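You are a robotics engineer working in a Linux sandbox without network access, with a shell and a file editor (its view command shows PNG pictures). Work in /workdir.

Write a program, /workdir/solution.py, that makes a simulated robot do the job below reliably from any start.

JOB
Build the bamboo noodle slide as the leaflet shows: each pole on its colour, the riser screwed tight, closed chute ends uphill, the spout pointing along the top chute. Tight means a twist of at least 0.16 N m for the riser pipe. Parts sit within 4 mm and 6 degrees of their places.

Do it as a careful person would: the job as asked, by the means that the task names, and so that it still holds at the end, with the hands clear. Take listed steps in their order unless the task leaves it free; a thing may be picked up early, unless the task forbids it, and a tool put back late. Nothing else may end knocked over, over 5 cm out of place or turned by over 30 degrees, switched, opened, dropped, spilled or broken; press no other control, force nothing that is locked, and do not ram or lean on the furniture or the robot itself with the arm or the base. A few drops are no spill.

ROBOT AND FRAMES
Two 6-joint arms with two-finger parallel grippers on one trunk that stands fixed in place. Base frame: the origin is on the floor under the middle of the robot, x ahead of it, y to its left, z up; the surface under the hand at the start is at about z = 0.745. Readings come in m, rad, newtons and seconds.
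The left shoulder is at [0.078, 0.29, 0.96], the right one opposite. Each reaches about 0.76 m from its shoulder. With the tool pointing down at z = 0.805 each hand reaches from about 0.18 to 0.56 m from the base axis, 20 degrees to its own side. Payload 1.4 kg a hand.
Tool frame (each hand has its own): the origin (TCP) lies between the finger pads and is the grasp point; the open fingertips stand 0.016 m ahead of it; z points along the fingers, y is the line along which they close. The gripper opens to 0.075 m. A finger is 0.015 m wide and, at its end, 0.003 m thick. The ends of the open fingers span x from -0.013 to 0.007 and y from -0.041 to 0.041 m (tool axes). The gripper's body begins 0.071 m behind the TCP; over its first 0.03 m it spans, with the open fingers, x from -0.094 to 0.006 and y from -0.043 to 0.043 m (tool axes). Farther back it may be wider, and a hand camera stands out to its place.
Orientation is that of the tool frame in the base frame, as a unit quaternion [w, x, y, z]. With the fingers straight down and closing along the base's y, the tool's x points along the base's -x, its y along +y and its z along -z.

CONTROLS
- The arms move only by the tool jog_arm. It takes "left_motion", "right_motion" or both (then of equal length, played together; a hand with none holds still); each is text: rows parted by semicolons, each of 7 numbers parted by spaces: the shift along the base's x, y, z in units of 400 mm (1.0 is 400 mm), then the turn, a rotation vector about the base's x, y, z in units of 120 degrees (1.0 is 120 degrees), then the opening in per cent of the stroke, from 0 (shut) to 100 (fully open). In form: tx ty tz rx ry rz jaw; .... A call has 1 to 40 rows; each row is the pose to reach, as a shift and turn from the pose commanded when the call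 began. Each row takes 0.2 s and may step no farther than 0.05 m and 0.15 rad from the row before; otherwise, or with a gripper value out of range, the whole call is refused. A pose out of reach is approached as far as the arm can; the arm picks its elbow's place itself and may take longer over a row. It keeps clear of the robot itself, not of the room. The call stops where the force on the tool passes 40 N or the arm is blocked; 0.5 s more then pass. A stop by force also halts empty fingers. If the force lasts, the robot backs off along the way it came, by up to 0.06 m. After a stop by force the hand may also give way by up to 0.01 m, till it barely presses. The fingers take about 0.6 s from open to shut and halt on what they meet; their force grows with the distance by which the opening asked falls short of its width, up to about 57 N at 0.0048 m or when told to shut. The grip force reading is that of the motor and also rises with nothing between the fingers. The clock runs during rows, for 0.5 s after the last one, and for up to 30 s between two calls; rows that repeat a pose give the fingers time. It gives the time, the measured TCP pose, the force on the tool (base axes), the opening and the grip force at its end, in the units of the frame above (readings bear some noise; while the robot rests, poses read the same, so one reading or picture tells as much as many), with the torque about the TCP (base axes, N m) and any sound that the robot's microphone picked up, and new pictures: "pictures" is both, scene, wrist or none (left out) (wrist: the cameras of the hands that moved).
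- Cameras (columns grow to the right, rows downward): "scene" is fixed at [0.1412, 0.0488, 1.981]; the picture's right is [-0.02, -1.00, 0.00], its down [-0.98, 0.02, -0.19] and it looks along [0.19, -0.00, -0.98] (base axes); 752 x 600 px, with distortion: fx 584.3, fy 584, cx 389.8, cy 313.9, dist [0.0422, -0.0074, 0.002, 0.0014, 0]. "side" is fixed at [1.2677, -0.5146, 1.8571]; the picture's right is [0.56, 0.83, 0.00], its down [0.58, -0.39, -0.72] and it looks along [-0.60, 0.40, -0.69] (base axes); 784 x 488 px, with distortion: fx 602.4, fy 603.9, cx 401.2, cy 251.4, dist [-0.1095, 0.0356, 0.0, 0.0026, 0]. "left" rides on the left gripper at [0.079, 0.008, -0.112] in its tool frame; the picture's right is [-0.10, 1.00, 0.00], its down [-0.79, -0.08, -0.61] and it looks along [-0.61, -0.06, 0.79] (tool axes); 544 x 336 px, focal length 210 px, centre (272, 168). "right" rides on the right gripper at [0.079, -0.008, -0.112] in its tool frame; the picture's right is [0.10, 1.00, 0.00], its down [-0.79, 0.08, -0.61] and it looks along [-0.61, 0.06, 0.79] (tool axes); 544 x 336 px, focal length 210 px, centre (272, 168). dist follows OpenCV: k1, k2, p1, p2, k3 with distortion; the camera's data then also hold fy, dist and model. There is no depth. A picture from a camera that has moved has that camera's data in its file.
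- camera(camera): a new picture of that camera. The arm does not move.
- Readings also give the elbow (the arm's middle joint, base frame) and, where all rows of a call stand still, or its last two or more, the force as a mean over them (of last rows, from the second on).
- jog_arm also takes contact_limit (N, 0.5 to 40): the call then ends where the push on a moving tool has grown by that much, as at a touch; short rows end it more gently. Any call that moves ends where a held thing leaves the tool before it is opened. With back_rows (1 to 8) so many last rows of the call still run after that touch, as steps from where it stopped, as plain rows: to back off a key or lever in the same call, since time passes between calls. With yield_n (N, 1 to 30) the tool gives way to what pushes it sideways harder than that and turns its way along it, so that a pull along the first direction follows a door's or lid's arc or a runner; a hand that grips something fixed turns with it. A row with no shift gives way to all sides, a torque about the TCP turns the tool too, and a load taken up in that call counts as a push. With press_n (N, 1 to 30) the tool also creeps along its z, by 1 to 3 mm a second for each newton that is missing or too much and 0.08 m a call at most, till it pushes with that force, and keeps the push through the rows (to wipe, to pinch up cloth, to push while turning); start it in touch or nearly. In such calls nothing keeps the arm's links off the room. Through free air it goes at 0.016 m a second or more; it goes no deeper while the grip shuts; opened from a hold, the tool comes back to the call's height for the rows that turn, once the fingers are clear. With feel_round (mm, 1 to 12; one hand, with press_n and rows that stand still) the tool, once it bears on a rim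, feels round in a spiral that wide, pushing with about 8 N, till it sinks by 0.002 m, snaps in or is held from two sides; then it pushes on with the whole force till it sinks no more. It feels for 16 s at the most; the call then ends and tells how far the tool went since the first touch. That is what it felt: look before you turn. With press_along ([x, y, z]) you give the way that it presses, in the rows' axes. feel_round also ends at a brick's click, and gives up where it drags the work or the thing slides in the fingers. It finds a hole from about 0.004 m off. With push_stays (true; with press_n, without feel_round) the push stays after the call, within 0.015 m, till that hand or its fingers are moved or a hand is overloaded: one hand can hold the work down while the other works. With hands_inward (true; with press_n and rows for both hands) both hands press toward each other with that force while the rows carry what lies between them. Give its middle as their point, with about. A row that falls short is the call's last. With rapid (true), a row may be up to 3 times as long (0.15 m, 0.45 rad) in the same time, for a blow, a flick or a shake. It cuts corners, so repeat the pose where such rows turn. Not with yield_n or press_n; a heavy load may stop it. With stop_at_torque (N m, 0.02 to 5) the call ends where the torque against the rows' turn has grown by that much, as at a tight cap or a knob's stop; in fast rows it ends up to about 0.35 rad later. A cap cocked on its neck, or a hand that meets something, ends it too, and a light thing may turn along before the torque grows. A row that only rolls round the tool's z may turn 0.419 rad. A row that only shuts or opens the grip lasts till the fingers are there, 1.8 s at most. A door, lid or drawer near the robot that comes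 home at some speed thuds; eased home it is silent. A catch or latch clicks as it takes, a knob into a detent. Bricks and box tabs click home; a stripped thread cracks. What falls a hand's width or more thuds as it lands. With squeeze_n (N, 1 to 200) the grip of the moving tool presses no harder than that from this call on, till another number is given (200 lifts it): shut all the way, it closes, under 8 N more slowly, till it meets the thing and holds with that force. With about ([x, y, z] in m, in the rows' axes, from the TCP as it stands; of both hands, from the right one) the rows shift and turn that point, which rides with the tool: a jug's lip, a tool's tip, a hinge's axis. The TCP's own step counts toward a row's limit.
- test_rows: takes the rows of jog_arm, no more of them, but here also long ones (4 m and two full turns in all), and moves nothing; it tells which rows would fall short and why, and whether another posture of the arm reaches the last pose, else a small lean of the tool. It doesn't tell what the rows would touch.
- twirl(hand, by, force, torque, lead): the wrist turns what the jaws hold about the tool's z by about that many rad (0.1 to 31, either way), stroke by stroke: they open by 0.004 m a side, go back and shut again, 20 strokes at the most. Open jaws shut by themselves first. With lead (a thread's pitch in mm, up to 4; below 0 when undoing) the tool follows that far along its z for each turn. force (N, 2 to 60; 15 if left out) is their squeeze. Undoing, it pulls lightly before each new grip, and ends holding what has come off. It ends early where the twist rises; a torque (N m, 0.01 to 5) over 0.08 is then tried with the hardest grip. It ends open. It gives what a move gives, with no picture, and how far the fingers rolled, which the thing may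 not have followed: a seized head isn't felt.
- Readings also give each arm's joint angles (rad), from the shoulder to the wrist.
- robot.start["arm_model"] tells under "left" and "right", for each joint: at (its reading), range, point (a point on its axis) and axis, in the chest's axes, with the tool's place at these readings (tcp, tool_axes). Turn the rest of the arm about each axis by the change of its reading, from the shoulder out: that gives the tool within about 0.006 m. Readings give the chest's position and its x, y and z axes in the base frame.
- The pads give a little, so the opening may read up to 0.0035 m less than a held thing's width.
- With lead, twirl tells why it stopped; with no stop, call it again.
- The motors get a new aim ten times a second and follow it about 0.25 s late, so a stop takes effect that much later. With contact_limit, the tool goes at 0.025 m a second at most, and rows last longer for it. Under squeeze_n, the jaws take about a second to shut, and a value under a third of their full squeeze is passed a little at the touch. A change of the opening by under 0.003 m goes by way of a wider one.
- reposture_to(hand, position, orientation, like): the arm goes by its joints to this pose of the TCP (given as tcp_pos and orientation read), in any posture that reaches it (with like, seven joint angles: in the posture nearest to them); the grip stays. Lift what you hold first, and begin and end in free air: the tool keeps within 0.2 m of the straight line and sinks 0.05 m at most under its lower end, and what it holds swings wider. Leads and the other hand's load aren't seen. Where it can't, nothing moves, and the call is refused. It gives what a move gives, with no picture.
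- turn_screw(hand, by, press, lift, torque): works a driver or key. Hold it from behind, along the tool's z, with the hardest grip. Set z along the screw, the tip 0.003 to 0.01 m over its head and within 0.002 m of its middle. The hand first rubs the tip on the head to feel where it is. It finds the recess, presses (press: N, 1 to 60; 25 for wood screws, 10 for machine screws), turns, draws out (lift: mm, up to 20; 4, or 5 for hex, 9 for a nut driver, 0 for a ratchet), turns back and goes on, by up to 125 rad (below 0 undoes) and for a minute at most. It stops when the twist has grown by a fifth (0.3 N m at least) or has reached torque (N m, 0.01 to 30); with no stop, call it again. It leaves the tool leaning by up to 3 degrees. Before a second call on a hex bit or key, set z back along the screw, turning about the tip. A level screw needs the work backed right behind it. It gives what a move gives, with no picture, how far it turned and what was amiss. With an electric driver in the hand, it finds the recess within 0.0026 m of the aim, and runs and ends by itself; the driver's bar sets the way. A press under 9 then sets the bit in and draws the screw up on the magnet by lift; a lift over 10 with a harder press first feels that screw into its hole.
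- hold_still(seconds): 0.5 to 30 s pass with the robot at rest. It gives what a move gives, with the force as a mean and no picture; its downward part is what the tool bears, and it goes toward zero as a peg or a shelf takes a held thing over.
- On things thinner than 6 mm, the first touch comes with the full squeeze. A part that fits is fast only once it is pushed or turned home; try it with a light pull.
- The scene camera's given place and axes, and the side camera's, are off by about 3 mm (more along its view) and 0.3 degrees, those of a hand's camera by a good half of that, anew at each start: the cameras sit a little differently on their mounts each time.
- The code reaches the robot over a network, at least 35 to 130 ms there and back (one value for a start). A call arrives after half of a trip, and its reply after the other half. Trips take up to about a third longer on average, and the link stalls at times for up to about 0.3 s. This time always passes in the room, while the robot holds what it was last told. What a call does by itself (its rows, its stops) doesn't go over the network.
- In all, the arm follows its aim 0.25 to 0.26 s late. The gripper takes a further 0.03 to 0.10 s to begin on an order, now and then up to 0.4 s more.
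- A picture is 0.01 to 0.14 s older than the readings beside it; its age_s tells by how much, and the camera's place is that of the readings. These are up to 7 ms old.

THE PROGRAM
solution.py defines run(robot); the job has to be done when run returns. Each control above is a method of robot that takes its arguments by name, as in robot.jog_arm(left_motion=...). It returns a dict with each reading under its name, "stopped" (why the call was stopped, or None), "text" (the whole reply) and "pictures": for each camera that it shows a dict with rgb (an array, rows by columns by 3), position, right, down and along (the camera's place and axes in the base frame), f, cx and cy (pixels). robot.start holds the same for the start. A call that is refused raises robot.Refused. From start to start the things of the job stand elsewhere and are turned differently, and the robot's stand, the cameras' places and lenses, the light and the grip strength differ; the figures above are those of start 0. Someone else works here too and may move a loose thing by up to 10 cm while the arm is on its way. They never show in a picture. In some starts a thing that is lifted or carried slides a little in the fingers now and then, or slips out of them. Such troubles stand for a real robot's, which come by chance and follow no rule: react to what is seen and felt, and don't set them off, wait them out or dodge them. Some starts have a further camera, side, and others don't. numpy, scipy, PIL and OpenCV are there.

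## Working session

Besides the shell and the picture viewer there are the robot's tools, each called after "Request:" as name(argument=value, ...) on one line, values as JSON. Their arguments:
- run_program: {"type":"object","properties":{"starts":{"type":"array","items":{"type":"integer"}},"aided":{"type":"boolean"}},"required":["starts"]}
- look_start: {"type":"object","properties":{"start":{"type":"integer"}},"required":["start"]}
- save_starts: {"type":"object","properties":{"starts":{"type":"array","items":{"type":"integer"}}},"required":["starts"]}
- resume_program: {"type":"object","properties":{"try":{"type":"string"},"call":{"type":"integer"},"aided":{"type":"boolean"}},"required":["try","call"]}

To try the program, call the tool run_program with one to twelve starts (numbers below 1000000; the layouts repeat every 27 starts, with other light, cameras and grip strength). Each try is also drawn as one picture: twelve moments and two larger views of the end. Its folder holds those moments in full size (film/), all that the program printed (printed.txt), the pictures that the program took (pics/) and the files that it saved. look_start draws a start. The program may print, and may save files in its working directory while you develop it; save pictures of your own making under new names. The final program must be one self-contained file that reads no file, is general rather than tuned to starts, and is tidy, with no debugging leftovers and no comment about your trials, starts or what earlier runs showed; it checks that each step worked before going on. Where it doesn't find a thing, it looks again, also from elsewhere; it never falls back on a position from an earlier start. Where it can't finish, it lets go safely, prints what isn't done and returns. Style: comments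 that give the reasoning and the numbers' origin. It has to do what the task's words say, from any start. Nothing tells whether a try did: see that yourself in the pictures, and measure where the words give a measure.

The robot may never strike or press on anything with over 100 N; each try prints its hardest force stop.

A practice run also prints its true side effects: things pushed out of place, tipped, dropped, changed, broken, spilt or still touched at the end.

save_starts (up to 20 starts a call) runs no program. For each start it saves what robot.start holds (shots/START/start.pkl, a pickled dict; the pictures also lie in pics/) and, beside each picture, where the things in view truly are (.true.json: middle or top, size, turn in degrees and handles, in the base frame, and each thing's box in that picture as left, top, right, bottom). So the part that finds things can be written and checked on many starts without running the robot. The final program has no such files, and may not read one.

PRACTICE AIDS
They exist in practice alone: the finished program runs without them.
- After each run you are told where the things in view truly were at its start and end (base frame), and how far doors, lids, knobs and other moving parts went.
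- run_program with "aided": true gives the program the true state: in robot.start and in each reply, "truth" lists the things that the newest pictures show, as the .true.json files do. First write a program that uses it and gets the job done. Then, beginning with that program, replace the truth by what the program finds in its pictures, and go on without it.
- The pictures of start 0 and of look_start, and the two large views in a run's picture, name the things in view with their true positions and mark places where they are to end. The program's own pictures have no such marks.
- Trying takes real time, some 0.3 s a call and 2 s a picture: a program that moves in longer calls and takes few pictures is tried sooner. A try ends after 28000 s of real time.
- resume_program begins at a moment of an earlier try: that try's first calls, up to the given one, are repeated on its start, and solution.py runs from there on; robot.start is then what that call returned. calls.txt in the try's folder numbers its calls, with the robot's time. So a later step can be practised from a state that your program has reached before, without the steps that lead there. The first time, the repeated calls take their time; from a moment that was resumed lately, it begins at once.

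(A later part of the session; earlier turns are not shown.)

```bash
cd /workdir; ls; wc -l m/*; cat m/30_belief.py
```

```text
aid.py
build.py
bundle.py
cal.pkl
calls.py
chk.py
crop.py
crop2.py
dev.py
dims.py
dry.py
e.py
e1.py
e2.py
e3.py
e4.py
e5.py
e6.py
e7.py
e8.py
e9.py
ed.py
fake.py
feas.py
final.py
hpar.pkl
k0.py
lf.py
lf2.py
lit.py
m
m_bak1
m_bak2
m_bak3
m_bak4
m_bak5
m_bak6
m_bak7
m_bak8
m_bak9
mc.py
mkw.py
mont.py
near.py
ov.py
pics
pre.py
qpar.pkl
rec.py
runs
shots
show.sh
shp0.py
sm.py
solution.py
src
start0
stats.py
stiff.py
t.py
t2.py
t21.py
t_flip.py
t_fork.py
t_stiff.py
util.py
v
why.py
worlds.pkl
x
zoom.py
   155 m/10_geometry.py
   338 m/20_shapes.py
   268 m/30_belief.py
   213 m/40_sight.py
   137 m/50_world.py
    78 m/55_sites.py
   383 m/60_plan.py
   353 m/65_find.py
   157 m/70_rig.py
   208 m/72_lookout.py
   215 m/75_hands.py
   112 m/80_screw.py
   180 m/85_build.py
     4 m/90_run.py
  2801 total
# ------------------------------------------------------------------------------------------ belief

class Belief:
    """The joint covariance of all small errors; each node keeps its own best values."""

    def __init__(self):
        self.P = np.zeros((0, 0))
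        self.nodes = []

    def enrol(self, node, covariance):
        n, k = len(self.P), len(covariance)
        self.P = np.pad(self.P, (0, k))
        self.P[n:, n:] = covariance
        self.nodes.append(node)
        return slice(n, n + k)

    def correct(self, step):
        for node in self.nodes:
            node.correct(step[node.index])


class Body:
    """A thing or a camera, with its pose T in its parent's frame (None: the base frame)."""

    def __init__(self, belief, name, kind=None):
        self.belief, self.name, self.kind = belief, name, kind
        self.index = belief.enrol(self, np.zeros((6, 6)))
        self.parent, self.T = None, None       # T is None as long as the thing is not found
        self.site = None                       # the site that it was put into
        self.lost_at = None                    # where it went missing, till it has been searched for there
        self.ends_seen = 0.0                   # for a chute: the evidence for which end is the closed one

    def put(self, parent, T, covariance):
        """Starts afresh from this pose in the base frame; the covariance is in the body's frame."""
        self.parent, self.T = parent, T if parent is None else inv(parent.pose()) @ T
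        P = self.belief.P
        P[self.index, :] = P[:, self.index] = 0
        P[self.index, self.index] = covariance

    def lay(self, T, slide, swing):
        """Starts afresh from a pose in which it lies on a level surface."""
        self.put(None, T, np.zeros((6, 6)))
        self.loosen(self.lying(slide, swing))

    def lose(self):
        self.lost_at = self.middle()
        self.parent = self.T = self.site = None

    def loosen(self, covariance):
        self.belief.P[self.index, self.index] += covariance

    def correct(self, step):
        if self.T is not None and step.any():
            self.T = self.T @ twist(step * [1, 1, 1, 1, 1, self.kind is None or self.kind.period > 0])

    def pose(self):
        return self.T if self.parent is None else self.parent.pose() @ self.T

    def middle(self):
        return apply(self.pose(), self.kind.shape.middle)

    def root(self):
        """The lowest of the things that it is stacked on."""
        return self.parent.root() if isinstance(self.parent, Body) and self.T is not None else self

    def on_root(self):
        return np.eye(4) if self.root() is self else self.parent.on_root() @ self.T

    def jacobian(self):
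        """How the state moves the body, as a twist about the base frame's origin."""
        J = np.zeros((6, len(self.belief.P))) if self.parent is None else self.parent.jacobian()
        J[:, self.index] += adjoint(self.pose())
        return J

    def own(self, covariance, frame):
        """A covariance about the given frame, expressed in the body's own."""
        A = adjoint(inv(self.pose()) @ frame)
        return A @ covariance @ A.T

    def lying(self, slide, swing):
        """Covariance of a thing that rests on a level surface."""
        return self.own(spread(slide, slide, 0.0003, 0.004, 0.004, swing), shift(*self.middle()))

    def wobble(self):
        """Covariance of what a touch does to it: a part rocks in its seat, the board slides."""
        return spread(0.0005, 0.0005, 0.0001, 0.008, 0.008, 0.0) if self.parent else self.lying(0.0005, 0.002)


# --------------------------------------------------------------------------------------------- arm

# The chain of robot.start["arm_model"]: each joint's axis and its place on the link before.
AXES = (2, 1, 1, 1, 0, 2)
LINKS = [shift(), shift(0.02), shift(z=0.264), shift(-0.06, 0, 0.245), shift(z=0.074), shift()]
TOOL = shift(0.044, 0, 0.1663)
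LOWEST = np.array([-2.58, -1.5359, 0.0349, -1.5359, -1.5359, -2.0595])
HIGHEST = np.array([2.58, 2.0595, 3.0543, 1.5359, 1.5359, 2.0595])
STIFFNESS = np.array([80, 80, 80, 10, 10, 10])          # N m per rad: the torque read over the lag

# A finger is a slim pyramid with its flat front at x = 0.007: z, x of its back edge, thickness.
FINGER = np.array([(-0.066, -0.09, 0.024), (-0.056, -0.065, 0.025), (-0.04, -0.043, 0.0187),
                   (-0.022, -0.031, 0.0109), (-0.004, -0.02, 0.0052), (0.008, -0.0107, 0.0036),
                   (0.0141, -0.0045, 0.0021)])

# The rest of the arm as rods (link, from, to, radius); link 6 is the tool.
RODS = [(2, (0, -0.015, 0), (0, 0.015, 0), 0.05), (2, (-0.06, 0, 0.02), (-0.06, 0, 0.24), 0.04),
        (3, (0, 0, 0), (0, 0, 0.04), 0.044), (3, (-0.07, 0, 0.074), (0, 0, 0.074), 0.038),
        (6, (-0.044, 0, -0.16), (-0.044, 0, -0.1), 0.034), (6, (-0.01, 0, -0.115), (0.07, 0, -0.118), 0.009),
        (6, (0.083, 0, -0.118), (0.088, 0, -0.122), 0.02)]
UPPER_ARM = (1, (0, 0, -0.06), (0, 0, 0.264), 0.048)


def finger_shape(side):
    rings = [[(0.007, 0, z), (0.007, side * t, z), (back, side * 0.002, z), (back, 0, z)][::side]
             for z, back, t in FINGER]
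    return Shape(loft(rings, ["robot"] * len(FINGER), ["robot"] * 2))


def finger_balls():
    """Balls of the finger on the +y side when the jaws are shut."""
    balls = []
    for z in (0.0135, 0.007, 0.0, -0.009, -0.019, -0.031, -0.044, -0.058):
        back, thick = (np.interp(z, FINGER[:, 0], FINGER[:, k]) for k in (1, 2))
        for share in (0.0, 1.0) if z > 0.005 else (0.0, 0.5, 1.0):
            r = max(thick * (1 - 0.6 * share) / 2, 0.0022)
            balls.append(((0.007 - r) * (1 - share) + (back + r) * share, r, z, r))
    return np.array(balls)


FINGER_SHAPES = {side: finger_shape(side) for side in (1, -1)}
FINGER_BALLS = finger_balls()
# The palm, and the fingers' slide along its back edge, which is what comes lowest on a tilted hand.
PALM_BALLS = np.vstack([[(x, y, -0.081, 0.016) for x in np.linspace(-0.08, -0.008, 4) for y in (-0.034, -0.012, 0.012, 0.034)],
                        beads((-0.092, -0.036, -0.066), (-0.092, 0.036, -0.066), 0.01)])
PALM_SHAPE = Shape(box((-0.09, -0.043, -0.1), (0.011, 0.043, -0.066), "robot"))
ROD_SHAPES = [(link, Shape(moved(along(a, b), rod(r, -math.dist(a, b) / 2 - r, math.dist(a, b) / 2 + r, "robot", 8))))
              for link, a, b, r in RODS + [UPPER_ARM]]


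def hand_balls(opening):
    """The hand in the tool frame; the fingers come first."""
    finger = FINGER_BALLS + [0, opening / 2, 0, 0]
    return np.vstack([finger, finger * [1, -1, 1, 1], PALM_BALLS] + [beads(*r[1:]) for r in RODS if r[0] == 6])


def weight_torques(q):
    """Rough torque of the arm's own weight on each joint; it bends the arm a little."""
    a2, a3, a4 = np.moveaxis(np.cumsum(q[..., 1:4], -1), -1, 0)
    t4 = np.sin(a4) * (0.92 + 0.47 * np.cos(q[..., 4]))
    t3 = t4 + 4.4 * np.sin(a3) - 1.25 * np.cos(a3)
    return np.stack([0 * t3, t3 + 7.4 * np.sin(a2), t3, t4, 0.47 * np.sin(q[..., 4]) * np.cos(a4), 0 * t3], -1)


class Arm:
    """One arm: the readings q, and how the true joints differ from them."""

    OFFSET, FLEX, PLAY, SLOP, BASE = (slice(k, k + 6) for k in range(0, 30, 6))
    SLOP_SIGMA = np.array([0.0016, 0.001, 0.001, 0.002, 0.002, 0.002])

    def __init__(self, belief, name):
        self.belief, self.name = belief, name
        self.side = 1 if name == "left" else -1
        self.shoulder = shift(0.06, 0.3 * self.side, 0.96)
        # The hand is said to be off by 2 to 6 degrees, most of which sits in the light wrist joints.
        self.errors = np.zeros(30)
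        self.errors[self.FLEX] = 0, 0.0006, 0.0005, 0.008, 0.01, 0
        self.errors[self.PLAY] = -0.0007, 0, 0, 0, -0.0011, -0.0017
        self.index = belief.enrol(self, spread(
            (0.012, 0.012, 0.015, 0.04, 0.04, 0.04), (0, 0.0003, 0.0003, 0.004, 0.005, 0),
            (0.001, 0, 0, 0.0007, 0.001, 0.001), self.SLOP_SIGMA, [0.005] * 3, [0.007] * 3))
        self.q, self.lean = None, np.zeros(6)   # lean: the side of its play that each joint lies on
        self.width, self.force, self.moment = STROKE, np.zeros(3), np.zeros(3)
        self.aimed, self.opening = None, STROKE     # the readings and the opening last asked for
        self.load, self.grip = None, None

    def chain(self, q):
        frames, T = [], self.shoulder
        for j, (axis, link) in enumerate(zip(AXES, LINKS)):
            T = T @ link @ turn(axis, q[..., j])
            frames.append(T)
        return np.stack(frames + [T @ TOOL], -3)

    def as_read(self, q):
        return self.chain(q)[..., 6, :, :]

    def base(self):
        return self.shoulder @ twist(self.errors[self.BASE]) @ inv(self.shoulder)

    def bend(self, q):
        e = self.errors
        return e[self.OFFSET] + e[self.FLEX] * weight_torques(q) + e[self.PLAY] * self.lean + e[self.SLOP]

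    def links(self, q):
        return self.base() @ self.chain(q + self.bend(q))

    def pose(self):
        return self.links(self.q)[6]

    def solve(self, T, margin=0.04):
        """Readings that truly bring the tool to T, and whether they keep off the joints' stops."""
        T = inv(self.base() @ self.shoulder) @ T @ inv(TOOL)
        w = T[..., :3, 3]
        q1 = np.arctan2(w[..., 1], w[..., 0])
        M = turn(2, -q1) @ T
        pitch = wrap(np.arctan2(M[..., 0, 2], M[..., 2, 2]) - PI / 2) + PI / 2
        r, z = M[..., 0, 3] - 0.02 - 0.074 * np.sin(pitch), w[..., 2] - 0.074 * np.cos(pitch)
        upper, fore, crank = 0.264, math.hypot(0.06, 0.245), math.atan2(0.06, 0.245)
        cosine = (r * r + z * z - upper ** 2 - fore ** 2) / (2 * upper * fore)
        elbow = np.arccos(np.clip(cosine, -1, 1))
        q2 = np.arctan2(r, z) - np.arctan2(fore * np.sin(elbow), upper + fore * np.cos(elbow))
        q = np.stack([q1, q2, elbow + crank, pitch - q2 - elbow - crank,
                      -np.arcsin(np.clip(M[..., 1, 2], -1, 1)), np.arctan2(M[..., 1, 0], M[..., 1, 1])], -1)
        q = q - self.bend(q - self.bend(q))
        return q, (q[..., 2] > crank + 0.15 + 3 * margin) & (elbow > 0) & (self.slack(q) > margin) & (M[..., 0, 3] > 0.065)

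    @staticmethod
    def slack(q):
        return np.minimum(q - LOWEST, HIGHEST - q).min(-1)

    def screws(self, frames):
        """Twist about the base frame's origin that each joint causes."""
        axes = np.array([frames[j][:3, axis] for j, axis in enumerate(AXES)])
        return np.c_[np.cross(frames[:6, :3, 3], axes), axes].T

    def give(self, q, force):
        """How far the command has to lead the joints for the tool to push with this force."""
        frames = self.chain(q)
        return force @ (adjoint(shift(*-frames[6][:3, 3])) @ self.screws(frames))[:3] / STIFFNESS

    def jacobian(self):
        S = self.screws(self.links(self.q))
        J = np.zeros((6, len(self.belief.P)))
        J[:, self.index] = np.hstack([S, S * weight_torques(self.q), S * self.lean, S, adjoint(self.shoulder)])
        return J

    def correct(self, step):
        self.errors += step

    def read(self, reply):
        j, s = reply[self.name + "_joint angles"], -self.side
        q = np.array([s * j[0], j[1], j[3], j[4], s * (j[5] - PI / 2), s * j[6]])
        # Angles come rounded to 1 mrad, the tool's place to 0.1 mm: the latter sharpens the former.
        frames = self.chain(q)
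        J = (adjoint(shift(*-frames[6][:3, 3])) @ self.screws(frames))[:3]
        q += J.T @ np.linalg.solve(J @ J.T + 0.01 * np.eye(3), reply[self.name + "_tcp_pos"] - frames[6][:3, 3])
        if self.q is None:
            self.aimed = q
        elif np.abs(q - self.q).max() > 0.0015:
            # What the model leaves out changes as the joints travel, so it is forgotten bit by bit.
            self.lean = np.clip(self.lean + (q - self.q) / 0.01, -1, 1)
            keep = np.exp(-np.abs(q - self.q) / 0.3 - np.abs(q - self.q).max() / 0.6 - 0.02)
            k, P = np.arange(self.index.start, self.index.stop)[self.SLOP], self.belief.P
            self.errors[self.SLOP] *= keep
            P[k, :] *= keep[:, None]
            P[:, k] *= keep
            P[k, k] += (1 - keep ** 2) * self.SLOP_SIGMA ** 2
        self.q, self.width = q, reply[self.name + "_gripper_width"]
        self.force = np.array(reply.get(self.name + "_mean force", reply[self.name + "_wrist_force"]))
        self.moment = np.array(reply[self.name + "_moment"])

    def fingers(self):
        return [(FINGER_SHAPES[s], self.pose() @ shift(y=s * self.width / 2)) for s in (1, -1)]

    def hull(self, with_camera):
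        frames = self.links(self.q)
        shapes = ROD_SHAPES if with_camera else ROD_SHAPES[:-3] + ROD_SHAPES[-1:]
        return [(PALM_SHAPE, frames[6])] + [(shape, frames[link]) for link, shape in shapes]
```

```bash
cd /workdir; cat m/70_rig.py; cat build.py final.py ed.py
```

```text
# ------------------------------------------------------------------------------------------ moving

class Trouble(Exception):
    """A step did not go as planned."""


class Halt(Trouble):
    """Things are not as they are believed to be, so that going on would do harm."""


def paced(arm, postures, stride):
    """Rows along a fine row of postures. None is longer than its stride or than jog_arm allows."""
    T = arm.as_read(postures)
    rows = np.max([span(postures[:-1], postures[1:]) / stride, norm(np.diff(T[:, :3, 3], axis=0)) / 0.045,
                   norm(rotvec(T[1:] @ inv(T[:-1]))) / 0.13], 0)
    time = np.r_[0, np.cumsum(rows + 1e-9)]
    ticks = np.linspace(0, time[-1], math.ceil(time[-1]) + 1)[1:]
    return np.stack([np.interp(ticks, time, joint) for joint in postures.T], -1)


def viewpoints(world, arm, target, near, far, margin, extra=(), through=(), steep=-0.2, count=2000):
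    """Postures in free air from which the hand's camera has the point in clear sight."""
    rng = np.random.default_rng(arm.camera.looks)
    x, y = target[:2] - arm.shoulder[:2, 3]
    tool = aim(math.atan2(y, x) + rng.uniform(-1.5, 1.5, count), rng.uniform(-0.7, 1.4, count),
               rng.uniform(-1.8, 1.8, count) * rng.uniform(0, 1, count))
    # The fingers fill the lower half of the picture.
    ray = unit(np.c_[rng.uniform(-0.6, 0.6, count), rng.uniform(-0.5, -0.2, count), np.ones(count)])
    ray = (tool @ arm.camera.T)[:, :3, :3] @ ray[..., None] * rng.uniform(near, far, (count, 1, 1))
    eye = target - ray[..., 0]
    tool[:, :3, 3] = eye - tool[:, :3, :3] @ arm.camera.T[:3, 3]
    q, ok = arm.solve(tool, 0.15)
    ok &= unit(ray[..., 0])[:, 2] < -steep
    ok[ok] = Room(world, arm, extra=extra).gap(q[ok], arm.opening, load_balls(arm)) > margin
    line = eye[ok, None] + ray[ok, None, :, 0] * np.linspace(0.05, 0.9, 24)[:, None]
    return q[ok][gaps(Room(world, arm, through).opaque, line, 0.0).min(-1) > 0.002]


class Rig:
    """Moves the robot and takes its pictures, and keeps the world up to date with both."""

    def __init__(self, robot):
        self.robot, self.world = robot, World(robot.start)
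        self.fixed = [name for name, camera in self.world.cameras.items() if camera.parent is None]
        self.views, self.stops = [], 0

    def shoot(self, name):
        return self.world.view(name, self.robot.camera(camera=name)["pictures"][name])

    def look(self, *names):
        self.views = [self.world.observe(self.shoot(name)) for name in names]
        return self.views

    def jog(self, arm, postures, **options):
        """Plays the postures as rows. Tells whether all were played: the robot ends a call at a row that
        it finds out of reach."""
        # The last row is repeated so that the arm is at rest when it is read.
        postures = np.vstack([postures, postures[-1:]])
        while len(postures):
            here, poses = arm.as_read(arm.aimed), arm.as_read(postures[:40])
            turns = rotvec(poses @ inv(here))
            n = max(1, np.cumprod(norm(turns) < 2.6).sum())
            rows = np.c_[(poses[:n, :3, 3] - here[:3, 3]) / 0.4, turns[:n] / (120 * DEG),
                         np.full(n, 100 * arm.opening / STROKE)]
            text = ";".join(" ".join("%.6f" % value for value in row) for row in rows)
            reply = self.robot.jog_arm(**{arm.name + "_motion": text}, **options)
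            self.world.read(reply)
            arm.aimed, postures = postures[n - 1], postures[n:]
            stop, short = reply["stopped"], "out of reach" in reply["text"]
            if stop or short:
                arm.aimed = arm.q
            if arm.load and (arm.width < arm.grip.width / 2 - 0.002 or "left the tool" in (stop or "")):
                part, arm.load = arm.load, None
                part.lose()
                self.jaws(arm, arm.grip.opening)
                raise Trouble("the %s has left the fingers" % part.name)
            if stop:
                # All ways are planned to be free. One stop can be friction; three tell of something unseen.
                self.stops += 1
                raise (Trouble if self.stops < 3 else Halt)("the %s arm was stopped: %s" % (arm.name, stop))
            if short:
                return False
        return True

    def jaws(self, arm, opening, **options):
        arm.opening = min(opening, STROKE)
        if not self.jog(arm, [arm.aimed], **options):
            self.jog(arm, [arm.aimed], **options)

    def ease(self, arm, q):
        self.jog(arm, paced(arm, np.linspace(arm.aimed, q, 9), 0.008))

    def glide(self, arm, T, stride=0.012, **options):
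        """Moves the tool along a straight line."""
        start = arm.links(arm.aimed)[6]
        q, ok = arm.solve(np.array([between(start, T, share) for share in np.linspace(0, 1, 17)]), 0.0)
        if not (ok[1:].all() and (self.jog(arm, paced(arm, q, stride), **options) or span(arm.q, q[-1]) < 0.02)):
            raise Trouble("a straight move is out of the %s arm's reach" % arm.name)

    def retreat(self, arm, way):
        """Shifts the tool by this vector, or by as much of it as is in reach."""
        poses = shift(*np.outer(way, np.linspace(0, 1, 11))) @ arm.pose()
        self.glide(arm, poses[np.cumprod(arm.solve(poses[1:], 0.01)[1]).sum()])

    def step(self, arm, T):
        """Glides to T and adds to the command what friction has held the arm back by so far."""
        arm.aimed = arm.q
        self.glide(arm, T)

    def settle(self, arm, T, tolerance):
        for _ in range(3):
            there = math.dist(arm.pose()[:3, 3], T[:3, 3]) < tolerance and norm(rotvec(T @ inv(arm.pose()))) < 0.025
            # Friction reads as up to 12 N. Beyond that the hand touches something, and more steps would lean on it.
            if there or norm(arm.force) > 13:
                break
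            self.step(arm, T)

    def gets_to(self, arm, goal):
        """Moves to a posture by a way that keeps off everything, slowly where it is narrow; if it can."""
        load, opening = load_balls(arm), arm.width if arm.load else arm.opening
        # The robot keeps its own distance from the other arm. Where it ends a call, the next way is wider.
        for berth in (0.012, 0.03, 0.05):
            room, rows = Room(self.world, arm, berth=berth), []
            way = route(room, arm.aimed, goal, opening, load)
            if way is None:
                break
            for a, b in zip(way, way[1:]):
                fine = np.linspace(a, b, int(span(a, b) / 0.006) + 2)
                gap = minimum_filter1d(room.gap(fine, opening, load), 9)
                rows += list(paced(arm, fine, np.clip(1.2 * gap[1:], 0.012, 0.05))) + [b] * int(gap[-1] < 0.03)
            # The soft joints come to rest up to 4 cm of span short of their command.
            allowed = 0.06 if self.jog(arm, rows) else 0.02
            if span(arm.q, goal) < allowed:
                return True
            arm.aimed = arm.q
        return False

    def travel(self, arm, goal):
        if not self.gets_to(arm, goal):
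            raise Trouble("the %s arm finds no free way" % arm.name)

    def park(self, arm):
        """Folds the arm to its own side, out of the fixed cameras' sight of the bench."""
        rest = np.array([1.3 * arm.side, -0.6, 2.1, 0.9, 0, 0])
        if span(arm.aimed, rest) > 0.02:
            self.travel(arm, rest)

    def travel_to_any(self, arm, postures):
        return any(self.gets_to(arm, q) for q in postures[:4])

    def glance(self, arm, target, near=0.2, far=0.33, through=()):
        """Takes the hand's camera to a place near its present one from which it sees the point."""
        # Parts that are not known may lie anywhere on the bench.
        low = [block((0.15, -1, 0.6), (2, 1, TABLE_Z + 0.03))]
        q = viewpoints(self.world, arm, np.asarray(target, float), near, far, 0.035, low, through, steep=0.5)
        moved_there = self.travel_to_any(arm, q[np.argsort(span(arm.q, q))[::max(1, len(q) // 12)]][1:])
        return self.look(arm.name) if moved_there else []
"""python3 build.py [tail.py [try call]]"""
import sys,glob,pickle,base64
src='\n\n'.join(open(f).read().rstrip('\n')+'\n' for f in sorted(glob.glob('/workdir/m/[1-9]*.py')))
if len(sys.argv)>1:
    src+='\n'+open('/workdir/rec.py').read()
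    res=None
    if len(sys.argv)>2:
        f=open(sorted(glob.glob('/workdir/runs/'+sys.argv[2]+'*'))[0]+'/trace.pkl','rb')
        while True:
            e=pickle.load(f)
            if e[0]=='look' and str(e[1])==sys.argv[3]: e=('mark',e[1],'look',e[4]);break
            if e[0]=='mark' and (str(e[1])==sys.argv[3] or e[2]==sys.argv[3]): break
        res=(e[1],base64.b64encode(e[3]).decode());print('resume at call',e[1],e[2])
    src+='\nRESUME=%r\n'%(res,)+open('/workdir/x/common.py').read()+open(sys.argv[1]).read()
open('/workdir/solution.py','w').write(src)
compile(src,'s','exec')
"""writes the final solution.py: the modules without the development lines"""
import glob,re
src='\n\n'.join(open(f).read().rstrip('\n')+'\n' for f in sorted(glob.glob('/workdir/m/[1-9]*.py')))
src='\n'.join(l for l in src.split('\n') if not re.match(r'\s*(say|mark)\(',l) and not l.endswith('#dev'))
compile(src,'s','exec');open('/workdir/solution.py','w').write(src);print(len(src.split('\n')),'lines')
def edit(f,*pairs):
    f='/workdir/m/'+[x for x in __import__('os').listdir('/workdir/m') if x.startswith(str(f))][0] if isinstance(f,int) else f
    s=open(f).read()
    for a,b in pairs:
        if isinstance(a,tuple):
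            assert s.count(a[0])==1,(f,a,s.count(a[0]));i=s.index(a[0]);j=s.index(a[1],i) if a[1] else len(s);s=s[:i]+b+s[j:];continue
        assert s.count(a)==1,(f,a,s.count(a))
        s=s.replace(a,b)
    open(f,'w').write(s)
```

```bash
cd /workdir; cat m/10_geometry.py m/20_shapes.py
```

```text
"""Builds the bamboo noodle slide with two soft arms.

The arms truly lie some millimetres and degrees from where they are read, so nothing is done by
dead reckoning. One Kalman filter holds the arms' errors, the cameras' mounts and the pose of every
part; each picture corrects it by matching the outlines of the parts' models to the picture's edges.
A planner picks hand, grip and way for each part, and every step is checked by sight or by feel.

Lengths are in metres and angles in radians. A pose is a 4 x 4 matrix; most functions also take
stacks of them.
"""
import copy
import math
from collections import namedtuple
from contextlib import contextmanager, suppress
from itertools import islice, permutations

import cv2
import numpy as np
from scipy.ndimage import minimum_filter1d
from scipy.spatial.transform import Rotation

PI = math.pi
DEG = PI / 180
UP = np.array([0.0, 0.0, 1.0])
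TABLE_Z = 0.745
STROKE = 0.075


# ---------------------------------------------------------------------------------------- geometry

def norm(v):
    return np.linalg.norm(v, axis=-1)


def unit(v):
    return v / np.maximum(norm(v)[..., None], 1e-12)


def turn(axis, angle):
    """Pose that turns about the x (0), y (1) or z (2) axis."""
    angle = np.asarray(angle, float)
    T = np.zeros(angle.shape + (4, 4))
    i, j = (axis + 1) % 3, (axis + 2) % 3
    T[..., axis, axis] = T[..., 3, 3] = 1
    T[..., i, i] = T[..., j, j] = np.cos(angle)
    T[..., j, i] = np.sin(angle)
    T[..., i, j] = -T[..., j, i]
    return T


def shift(x=0.0, y=0.0, z=0.0):
    p = np.stack(np.broadcast_arrays(x, y, z), -1)
    T = np.tile(np.eye(4), p.shape[:-1] + (1, 1))
    T[..., :3, 3] = p
    return T


def pose(R, p):
    T = np.eye(4)
    T[:3, :3], T[:3, 3] = R, p
    return T


def inv(T):
    out = np.array(T)
    out[..., :3, :3] = np.swapaxes(T[..., :3, :3], -1, -2)
    out[..., :3, 3:] = -out[..., :3, :3] @ T[..., :3, 3:]
    return out


def apply(T, points):
    points = np.asarray(points, float)
    if points.ndim == 1:
        return T[..., :3, :3] @ points + T[..., :3, 3]
    return points @ np.swapaxes(T[..., :3, :3], -1, -2) + T[..., None, :3, 3]


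def rotvec(T):
    return Rotation.from_matrix(T[..., :3, :3]).as_rotvec()


def twist(x):
    """Pose reached by a screw motion: a shift and a rotation vector, to second order in the shift."""
    v, w = x[..., :3], x[..., 3:]
    T = shift(*np.moveaxis(v + np.cross(w, v) / 2, -1, 0))
    T[..., :3, :3] = Rotation.from_rotvec(w).as_matrix()
    return T


def untwist(T):
    return np.r_[T[:3, 3], rotvec(T)]


def adjoint(T):
    """Carries a small twist from the frame T into the frame that T is given in."""
    A = np.zeros((6, 6))
    A[:3, :3] = A[3:, 3:] = T[:3, :3]
    A[:3, 3:] = np.cross(T[:3, 3], T[:3, :3].T).T
    return A


def between(A, B, share):
    """The pose that lies this share of the straight way from A to B."""
    w = rotvec(B @ inv(A))
    R = Rotation.from_rotvec(w * share).as_matrix() @ A[:3, :3]
    return pose(R, A[:3, 3] + share * (B[:3, 3] - A[:3, 3]))


def angle_between(a, b):
    return np.arccos(np.clip((unit(a) * unit(b)).sum(-1), -1, 1))


def wrap(angle, period=2 * PI):
    return (angle + period / 2) % period - period / 2


def heading(T):
    return np.arctan2(T[..., 1, 0], T[..., 0, 0])


def stand_up(T, axis=UP, about=(0, 0, 0)):
    """T, tipped about one of its points by the least angle that lays its z along the axis."""
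    w = unit(np.cross(T[:3, 2], axis)) * angle_between(T[:3, 2], axis)
    at = shift(*apply(T, about))
    return at @ twist(np.r_[0, 0, 0, w]) @ inv(at) @ T


def levelled(T, rest, about):
    """The pose "rest", slid and turned on its level so that one of its points comes under that of T."""
    a, b = apply(rest, about), apply(T, about)
    return shift(b[0], b[1]) @ turn(2, heading(T @ inv(rest))) @ shift(-a[0], -a[1]) @ rest


def along(a, b):
    """A frame in the middle between a and b, with its z toward b."""
    a, b = np.asarray(a, float), np.asarray(b, float)
    z = unit(b - a)
    x = unit(np.cross(z, np.eye(3)[np.abs(z).argmin()]))
    return pose(np.c_[x, np.cross(z, x), z], (a + b) / 2)


def grid(*ranges):
    """All combinations of the values, as one flat array for each range."""
    return [g.ravel() for g in np.meshgrid(*ranges, indexing="ij")]


def spread(*sigmas):
    return np.diag(np.square(np.hstack(sigmas)))


def aim(yaw, tilt, roll=0.0):
    """Tool that points down, then is tilted by this much toward the heading yaw."""
    return turn(2, yaw) @ turn(1, PI - np.asarray(tilt)) @ turn(2, roll)


# ------------------------------------------------------------------------------------------ models

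# Colour of each material relative to the grey bench top, which cancels a camera's colour cast:
# log(red / green), log(green / blue), their tolerances, and the range of log(green) from shade to
# full light. None stands for a surface of unknown colour.
COLOURS = {
    "any": None,
    "robot": None,
    "bench": (0.01, 0.01, 0.05, 0.06, -0.80, 0.30),
    "board": (0.335, 0.355, 0.07, 0.09, -0.65, 0.25),
    "wood": (0.11, 0.25, 0.05, 0.08, -0.55, 0.70),
    "red": (1.05, 0.09, 0.25, 0.18, -1.45, -0.50),
    "white": (-0.03, -0.03, 0.06, 0.08, 0.05, 0.90),
    "blue": (-0.45, -0.61, 0.18, 0.18, -0.95, -0.10),
    "black": (-0.01, 0.00, 0.09, 0.12, -1.65, -0.50),
    "yellow": (0.13, 1.08, 0.08, 0.30, -0.20, 0.70),
    "brass": (0.21, 0.60, 0.10, 0.22, -0.85, 0.55),
    "green": (-0.17, 0.57, 0.07, 0.16, -1.00, 0.40),
    "cane": (0.03, 0.27, 0.04, 0.08, -0.25, 0.75),
    "pith": (0.02, 0.23, 0.04, 0.08, 0.10, 0.85),
    "rack": (0.15, 0.30, 0.05, 0.08, -0.70, 0.25),
    "hoop": (0.50, 0.50, 0.25, 0.25, -1.30, 0.00),
    "wicker": (0.15, 0.42, 0.05, 0.10, -0.75, 0.50),
    "paper": (0.00, 0.01, 0.04, 0.06, 0.00, 1.00),
}
MATERIAL = {name: i for i, name in enumerate(COLOURS)}
ANY, ROBOT, BENCH = MATERIAL["any"], MATERIAL["robot"], MATERIAL["bench"]


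def loft(rings, paints, ends, cap=None):
    """Closed mesh through rings of equally many points: (points, triangles, materials).

    A paint is the material of one band, or a list with one for each of its panels."""
    rings = np.asarray(rings, float)
    k, n = rings.shape[:2]
    faces, names = [], []
    for i in range(k - 1):
        for j in range(n):
            a, b = i * n + j, i * n + (j + 1) % n
            faces += [(a, b, b + n), (a, b + n, a + n)]
            names += [paints[i] if isinstance(paints[i], str) else paints[i][j]] * 2
    for t in cap or [(0, j, j + 1) for j in range(1, n - 1)]:
        faces += [t[::-1], tuple((k - 1) * n + v for v in t)]
        names += ends
    return rings.reshape(-1, 3), np.array(faces), np.array([MATERIAL[m] for m in names])


def lathe(profile, paints, ends, n=20):
    a = np.arange(n) * 2 * PI / n
    return loft([np.c_[r * np.cos(a), r * np.sin(a), np.full(n, z)] for r, z in profile], paints, ends)


def rod(r, z0, z1, paint, n=16):
    return lathe([(r, z0), (r, z1)], [paint], [paint] * 2, n)


def dowel(r, z0, z1, chamfer, paint):
    return lathe([(r, z0), (r, z1 - chamfer), (r - chamfer, z1)], [paint] * 2, [paint] * 2, 16)


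def box(lo, hi, paint):
    ring = [(lo[0], lo[1]), (hi[0], lo[1]), (hi[0], hi[1]), (lo[0], hi[1])]
    return loft([[(x, y, z) for x, y in ring] for z in (lo[2], hi[2])], [paint], [paint] * 2)


def trough(under, over, x0, x1, outside, inside, rim):
    """Prism along x between a lower and an upper line of (y, z) points."""
    n = len(under)
    ring = list(under) + list(over)[::-1]
    cap = [t for j in range(n - 1) for t in ((j, j + 1, 2 * n - 2 - j), (j, 2 * n - 2 - j, 2 * n - 1 - j))]
    panels = [outside] * (n - 1) + [rim] + [inside] * (n - 1) + [rim]
    return loft([[(x, y, z) for y, z in ring] for x in (x0, x1)], [panels], [rim] * 2, cap)


def moved(T, piece):
    return (apply(T, piece[0]),) + piece[1:]


class Shape:
    """A mesh with its edges, for predicting how a thing looks."""

    def __init__(self, *pieces):
        first = np.cumsum([0] + [len(p[0]) for p in pieces])
        self.points = np.vstack([p[0] for p in pieces])
        self.faces = np.vstack([p[1] + k for p, k in zip(pieces, first)])
        self.paint = np.concatenate([p[2] for p in pieces])
        t = self.points[self.faces]
        doubled = np.cross(t[:, 1] - t[:, 0], t[:, 2] - t[:, 0])
        self.normals, self.areas = unit(doubled), norm(doubled) / 2
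        self.levels = (self.normals * t[:, 0]).sum(1)
        edges = np.sort(np.vstack([self.faces[:, k] for k in ([0, 1], [1, 2], [2, 0])]), 1)
        order = np.lexsort(edges.T)
        edges, sides = edges[order][::2], np.tile(np.arange(len(t)), 3)[order].reshape(-1, 2)
        flat = (self.normals[sides[:, 0]] * self.normals[sides[:, 1]]).sum(1)
        repainted = self.paint[sides[:, 0]] != self.paint[sides[:, 1]]
        keep = (flat < 0.9999) | repainted
        self.edges, self.sides, self.sharp = edges[keep], sides[keep], ((flat < 0.8) | repainted)[keep]
        self.middle = (self.points.min(0) + self.points.max(0)) / 2
        self.radius = norm(self.points - self.middle).max()

    def scatter(self, n):
        """Evenly strewn surface points with their normals and materials, and the area of each."""
        total = np.cumsum(self.areas)
        k = np.searchsorted(total, (np.arange(n) + 0.5) / n * total[-1])
        weights = np.random.default_rng(0).dirichlet(np.ones(3), n)
        points = np.einsum("nk,nkc->nc", weights, self.points[self.faces[k]])
        return points, self.normals[k], self.paint[k], total[-1] / n


# What must not be hit is described more coarsely: a solid is a box around the frame T, with its
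# upright edges rounded by "corner" and all of it padded. What moves is a set of balls (x, y, z, r).
Solid = namedtuple("Solid", "T half corner pad")


def block(lo, hi, T=np.eye(4)):
    lo, hi = np.array(lo, float), np.array(hi, float)
    return Solid(T @ shift(*(lo + hi) / 2), (hi - lo) / 2, 0.0, 0.0)


def drum(r, z0, z1, x=0.0, y=0.0):
    return Solid(shift(x, y, (z0 + z1) / 2), np.array([r, r, (z1 - z0) / 2]), r, 0.0)


def beads(a, b, r):
    n = int(math.dist(a, b) / r) + 2
    return np.c_[np.linspace(a, b, n), np.full(n, r)]


def wreath(radius, z, r, n=16):
    a = np.arange(n) * 2 * PI / n
    return np.c_[radius * np.cos(a), radius * np.sin(a), np.full(n, z), np.full(n, r)]


# Places on the board, from the middle of its top, with x away from the robot and y to the left.
# These and the parts' sizes below are the kit's own dimensions.
PEGS = {"red": (-0.078, -0.1385), "white": (-0.0054, -0.155), "blue": (0.0842, -0.155),
        "black": (0.088, -0.0706), "yellow": (0.088, 0.0983)}
STUD, TUB_SEAT, POST = (0.088, 0.1842), (-0.052, 0.108), (-0.078, 0.0007)
BOARD_THICK, PEG_HIGH, FLANGE_HIGH, STUD_HIGH, POST_HIGH = 0.017, 0.026, 0.004, 0.016, 0.057
POLE_LONG = {"red": 0.073, "white": 0.119, "blue": 0.13, "black": 0.1757, "yellow": 0.196}
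PIN_HIGH, RISER_LONG, NIPPLE_HIGH = 0.013, 0.261, 0.014
CHUTE_LONG = {"short": 0.19, "medium": 0.27, "long": 0.30}
CHUTE_DEEP, SADDLE_HIGH, TUB_HIGH, STRAINER_HIGH, RIM_THICK = 0.024, 0.0178, 0.048, 0.025, 0.008
RACK_THICK, FEET = 0.0195, 0.002
RACK_SLOTS = {"blue": (-0.03, 0.06), "red": (-0.03, 0.0), "white": (-0.03, -0.06),
              "yellow": (0.03, 0.06), "riser": (0.03, 0.0), "black": (0.03, -0.06)}


class Kind:
    """All that is known of a sort of thing before it is seen. Its frame is at its foot, z up."""

    def __init__(self, pieces, solids, balls=None, period=2 * PI, grips=(), falls=(), upright=np.eye(4), skews=(0,)):
        self.pieces, self.shape, self.solids, self.balls = pieces, Shape(*pieces), solids, balls
        self.period = period          # it looks the same after this turn about z; 0 if it is round
        self.copies = turn(2, np.arange(0, 2 * PI - 0.01, period or 15 * DEG))
        self.grips = list(grips)
        self.skews = np.array(skews)  # turns about z that the closing jaws take out of it
        self.rests = [upright] + [shift(z=-apply(T, self.shape.points)[:, 2].min()) @ T for T in falls]

    def like(self, T, other):
        """Of the poses that look the same as T, the one that is turned most like the other pose."""
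        yaw = heading(inv(other) @ T)
        return T @ turn(2, (wrap(yaw, self.period) if self.period else 0.0) - yaw)


# A way to hold a thing: the tool's pose in the thing's frame, the width between the pads, the
# opening to come in with, and how much worse it is than the best way.
Grip = namedtuple("Grip", "T width opening cost")


def degrees(first, last, step=15):
    return np.arange(first, last + 1, step) * DEG


def pinch(at, yaw, tilt, beyond, width, opening, cost):
    """The grip whose fingertips, 16 mm ahead of the TCP, reach this far beyond the origin of "at"."""
    return Grip(at @ aim(yaw, tilt) @ shift(0.002, 0, beyond - 0.016), width, opening, cost)


def pipe_grips(top, width, pin):
    """Across the pipe, at some depth under its top; the hand can only come from above near the top."""
    grips = [pinch(shift(z=top - d), 0, t, 0.013, width, 0.05, abs(t - 0.7) * 0.3 + 2 * d)
             for d in np.arange(0.012, top - 0.035, 0.025) for t in degrees(-15, 135) if d < 0.02 or t > 0.7]
    # A fallen pipe needs fingertips that keep off the bench. If it has rolled against something, only
    # its pin may be free; the flat fronts of the fingers then face the cane, or else they lean away.
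    grips += [pinch(shift(z=z), 0, side * t, 0.007, width, width + 0.012, 0.8 + 2 * abs(z - 0.6 * top))
              for z in np.arange(top - 0.012, 0.008, -0.015) for t in degrees(45, 120) for side in (1, -1)]
    return grips + [pinch(shift(z=top + (0.011 if t > 0 else 0.008)), 0, t, 0.005, pin, pin + 0.008, 2.5)
                    for t in (*degrees(45, 90), *degrees(-45, -30))]


def fork_piece():
    half = [(0.0115, SADDLE_HIGH), (0.0232, 0.0274), (0.0289, 0.04), (0.034, 0.04)]
    over = [(-y, z) for y, z in half[::-1]] + half
    return trough([(y, 0) for y, _ in over], over, -0.011, 0.011, "wood", "wood", "wood")


def fork_kind():
    balls = np.vstack([beads((0, -0.024, 0.01), (0, 0.024, 0.01), 0.013),
                       [(0, 0.027, 0.03, 0.013), (0, -0.027, 0.03, 0.013)]])
    # Best are the flat faces under the saddle. A fork that is hard to reach is pinched by its near
    # horn, or across its ends, which fit the jaws with only 3.5 mm to spare on each side.
    tilts = sorted({*degrees(-165, 180), *degrees(-52.5, 52.5)})
    grips = [pinch(shift(z=0.0095 + 0.007 * abs(math.sin(t))), PI / 2, t, 0.006, 0.022, 0.04, 0.3 * abs(t)) for t in tilts]
    grips += [pinch(shift(0, -0.026 * np.sign(t), 0.024), PI / 2, t, 0.005, 0.022, 0.04, 1 + 0.3 * abs(t)) for t in tilts if t]
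    grips += [pinch(shift(z=z), 0, t, 0.005, 0.068, STROKE, 1 + 30 * z + 0.3 * abs(t)) for t in tilts for z in (0.018, 0.031)]
    # At the very end of the arm's reach only the tops of the horns are left.
    for t in (*degrees(-52.5, -47.5, 2.5), *degrees(47.5, 52.5, 2.5)):
        grips += [pinch(shift(0, -0.0305 * np.sign(t), 0.036), PI / 2, t, 0.004, 0.022, 0.04, 3),
                  pinch(shift(z=0.037), 0, t, 0.004, 0.068, STROKE, 3.5)]
    # One that has fallen flat in a narrow place is first fetched out with one finger in its saddle.
    saddle = shift(0.006, 0, SADDLE_HIGH / 2) @ turn(1, PI / 2) @ turn(2, PI / 2)
    grips += [pinch(saddle, yaw, t, 0.005, SADDLE_HIGH, 0.028, 1.5) for yaw in (0, PI) for t in degrees(-15, 30)]
    return Kind([fork_piece()], [block((-0.011, -0.034, 0), (0.011, 0.034, 0.04))], balls, PI, grips,
                [turn(1, PI / 2), turn(0, PI), turn(0, PI / 2)], skews=degrees(-30, 30))


def board_kind():
    plate = (-0.125, -0.21, -BOARD_THICK), (0.125, 0.21, 0)
    post = (-0.02, -0.011, 0), (0.02, 0.011, POST_HIGH)
    pieces = [box(*plate, "board"), moved(shift(*POST), box(*post, "wood")),
              moved(shift(*POST, POST_HIGH) @ turn(2, PI / 2), fork_piece()),
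              moved(shift(*STUD), rod(0.018, 0, FLANGE_HIGH, "brass", 20)),
              moved(shift(*STUD), dowel(0.0075, FLANGE_HIGH, STUD_HIGH, 0.0006, "brass"))]
    solids = [block(*plate), drum(0.009, 0, STUD_HIGH, *STUD), block(*post, shift(*POST)),
              block((-0.034, -0.011, 0), (0.034, 0.011, 0.04), shift(*POST, POST_HIGH))]
    for colour, at in PEGS.items():
        pieces += [moved(shift(*at), rod(0.021, 0, 0.0003, colour, 24)),
                   moved(shift(*at), dowel(0.0085, 0.0003, PEG_HIGH, 0.0014, "wood"))]
        solids.append(drum(0.009, 0, PEG_HIGH, *at))
    solids.append(block((0.125, 0.176, -0.017), (0.141, 0.192, 0)))      # the hose fitting
    for k in range(4):
        cleat, T = ((0.0685, -0.01, 0), (0.0739, 0.01, 0.0082)), shift(*TUB_SEAT) @ turn(2, (k + 0.5) * PI / 2)
        pieces.append(moved(T, box(*cleat, "wood")))
        solids.append(block(*cleat, T))
    # It is slid by its post. A hand that points along the push bends least.
    grips = [pinch(shift(*POST, z), 0, t, 0.01, 0.022, 0.045, 10 * z - 0.5 * t) for z in (0.035, 0.05, 0.065) for t in degrees(-15, 45)]
    return Kind(pieces, solids, grips=grips, upright=shift(z=BOARD_THICK + FEET))


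def pole_kind(colour):
    top, r, band = POLE_LONG[colour], 0.0146, 0.0153
    low, high = top - 0.024, top - 0.007
    profile = [(r, 0), (r, low), (band, low + 0.0001), (band, high - 0.0001), (r, high), (r, top)]
    pieces = [lathe(profile, ["green", colour, colour, colour, "green"], ["green", "pith"]),
              dowel(0.005, top, top + PIN_HIGH, 0.001, "wood")]
    solids = [drum(0.015, 0, top), drum(0.005, top, top + PIN_HIGH)]
    return Kind(pieces, solids, beads((0, 0, 0.012), (0, 0, top), 0.016), 0, pipe_grips(top, 0.03, 0.01),
                [turn(1, PI / 2)])


def riser_kind():
    r, top = 0.0155, RISER_LONG
    pieces = [lathe([(0.0162, 0), (0.0162, 0.0237), (r, 0.024), (r, top)], ["brass", "brass", "green"], ["brass", "green"]),
              dowel(0.007, top, top + NIPPLE_HIGH, 0.001, "brass")]
    solids = [drum(r, 0, top), drum(0.008, top, top + NIPPLE_HIGH)]
    return Kind(pieces, solids, beads((0, 0, 0.012), (0, 0, top), 0.017), 0, pipe_grips(top, 0.031, 0.014),
                [turn(1, PI / 2)])


def wall_grips(radius, z, width, slope, tilts):
    """One finger inside the wall and one outside, along its slope; its curve makes a tilt costly."""
    return [pinch(shift(0, side * radius, z) @ turn(0, -side * slope), 0, t, 0.008, width, width + 0.024, t * t)
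            for side in (1, -1) for t in tilts]


def tub_kind():
    heights = [0, 0.011, 0.015, 0.0335, 0.0375, TUB_HIGH]
    profile = [(0.0646 + 0.035 * z, z) for z in heights] + [(0.0608, TUB_HIGH), (0.0608, 0.006)]
    paints = ["wood", "hoop", "wood", "hoop", "wood", "wood", "wood"]
    # Tilted back by more than 15 degrees, the inner finger's broad back would land on the rim.
    grips = wall_grips(0.063, TUB_HIGH - 0.012, 0.006, 0, degrees(-15, 45))
    return Kind([lathe(profile, paints, ["wood", "wood"], 32)], [drum(0.066, 0, TUB_HIGH)],
                np.vstack([wreath(0.05, 0.014, 0.018), wreath(0.05, 0.034, 0.018)]), 0, grips, [turn(0, PI)])


def strainer_kind():
    top, under = STRAINER_HIGH, STRAINER_HIGH - RIM_THICK
    profile = [(0.049, 0), (0.0568, under), (0.0674, under), (0.0674, top), (0.056, top), (0.0475, 0.0045)]
    grips = wall_grips(0.0617, top, 0.0114, 12 * DEG, degrees(-30, 45))
    return Kind([lathe(profile, ["wicker"] * 5, ["wicker"] * 2, 32)], [drum(0.068, 0, top)],
                wreath(0.055, 0.012, 0.014, 20), 0, grips, [turn(0, PI)])


def spout_kind():
    root, tip = (0.012, 0, 0.0233), (0.068, 0, 0.0164)
    half = math.dist(root, tip) / 2
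    pieces = [lathe([(0.016, 0), (0.016, 0.034), (0.0148, 0.034)], ["green"] * 2, ["green", "pith"]),
              moved(along(root, tip), rod(0.006, -half, half, "green", 12))]
    solids = [drum(0.016, 0, 0.034), block((0, -0.006, 0.014), (0.069, 0.006, 0.028))]
    balls = np.vstack([(0, 0, 0.017, 0.021), beads((0.02, 0, 0.021), (0.064, 0, 0.021), 0.008)])
    grips = [pinch(shift(z=0.019), a + b, t, 0.011, 0.032, 0.05, 0.5 * abs(a) + 0.2 * abs(t))
             for a in degrees(-30, 30) for b in (0, PI) for t in degrees(-165, 180)]
    # Fingers that shut on the nozzle as well would turn the spout between their pads.
    fingers = hand_balls(0.032)[:FINGER_COUNT]
    grips = [g for g in grips if gaps([capsule(root, tip, 0.006)], apply(g.T, fingers[:, :3]), fingers[:, 3]).min() > 0.002]
    # A fallen one lies on its side and on its nozzle's tip, rolled by 8.5 degrees. It is taken by the nozzle.
    nozzle = shift(0.032, 0, 0.0208) @ turn(1, 7 * DEG)
    grips += [pinch(nozzle @ turn(0, roll), yaw, -t * math.cos(yaw), 0.004, 0.012, 0.019, 1.2 + 0.2 * t)
              for roll in degrees(-165, 180) for yaw in (0, PI) for t in degrees(0, 45)]
    falls = [turn(1, 8.5 * DEG) @ turn(0, side * PI / 2) for side in (1, -1)] + [turn(0, PI)]
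    return Kind(pieces, solids, balls, grips=grips, falls=falls)


def chute_kind(size):
    """Half a cane along x, closed at its end toward -x."""
    end, a = CHUTE_LONG[size] / 2, np.linspace(-PI / 2, PI / 2, 9)
    under = list(zip(0.0262 * np.sin(a), CHUTE_DEEP - 0.026 * np.cos(a)))
    over = list(zip(0.0208 * np.sin(a), CHUTE_DEEP - 0.0208 * np.cos(a)))
    wall = [(y, min(z, 0.0229)) for y, z in over]
    pieces = [trough(under, over, -end, end, "green", "cane", "cane"),
              trough(wall, [(y, 0.023) for y, _ in over], -end + 0.0001, -end + 0.007, "wicker", "wicker", "wicker")]
    balls = np.vstack([beads((0.01 - end, y, 0.013), (end - 0.01, y, 0.013), 0.015) for y in (-0.012, 0.012)])
    # Across the rims, where it is widest; away from the middle its weight twists it in the fingers.
    grips = [pinch(shift(x, 0, 0.019), a, t, 0.011, 0.052, 0.068, 0.2 * abs(t) + 300 * x * x)
             for x in np.arange(-0.075, 0.076, 0.015) for a in (0, PI) for t in degrees(-165, 180)]
    # High up and far out the hand has to lean across it. It then pinches the near wall, where that
    # slopes by 20 degrees.
    for side in (1, -1):
        near = shift(z=CHUTE_DEEP) @ turn(0, side * 20 * DEG) @ shift(y=-side * 0.023)
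        grips += [pinch(near @ shift(x), a, t, 0.008, 0.0065, 0.023, 0.6 + 0.3 * abs(t) + 300 * x * x)
                  for x in np.arange(-0.045, 0.046, 0.015) for a in (0, PI) for t in degrees(-45, 45)]
    return Kind(pieces, [block((-end, -0.026, 0), (end, 0.026, CHUTE_DEEP))], balls, grips=grips, falls=[turn(0, PI)])


def rack_kind():
    plate = (-0.054, -0.084, FEET), (0.054, 0.084, RACK_THICK)
    pegs = [drum(0.008, 0, RACK_THICK + PEG_HIGH, *at) for at in RACK_SLOTS.values()]
    return Kind([box(*plate, "rack")], [block(*plate)] + pegs)


def leaflet_kind():
    """An A3 sheet that leans back by 30 degrees on a prop."""
    sheet, lean = ((0, -0.21, 0), (0.002, 0.21, 0.297)), turn(1, 30 * DEG)
    return Kind([moved(lean, box(*sheet, "paper"))],
                [block((-0.004, -0.215, 0), (0.1, 0.215, 0.3), lean), block((0.03, -0.215, 0), (0.2, 0.215, 0.05))])
```

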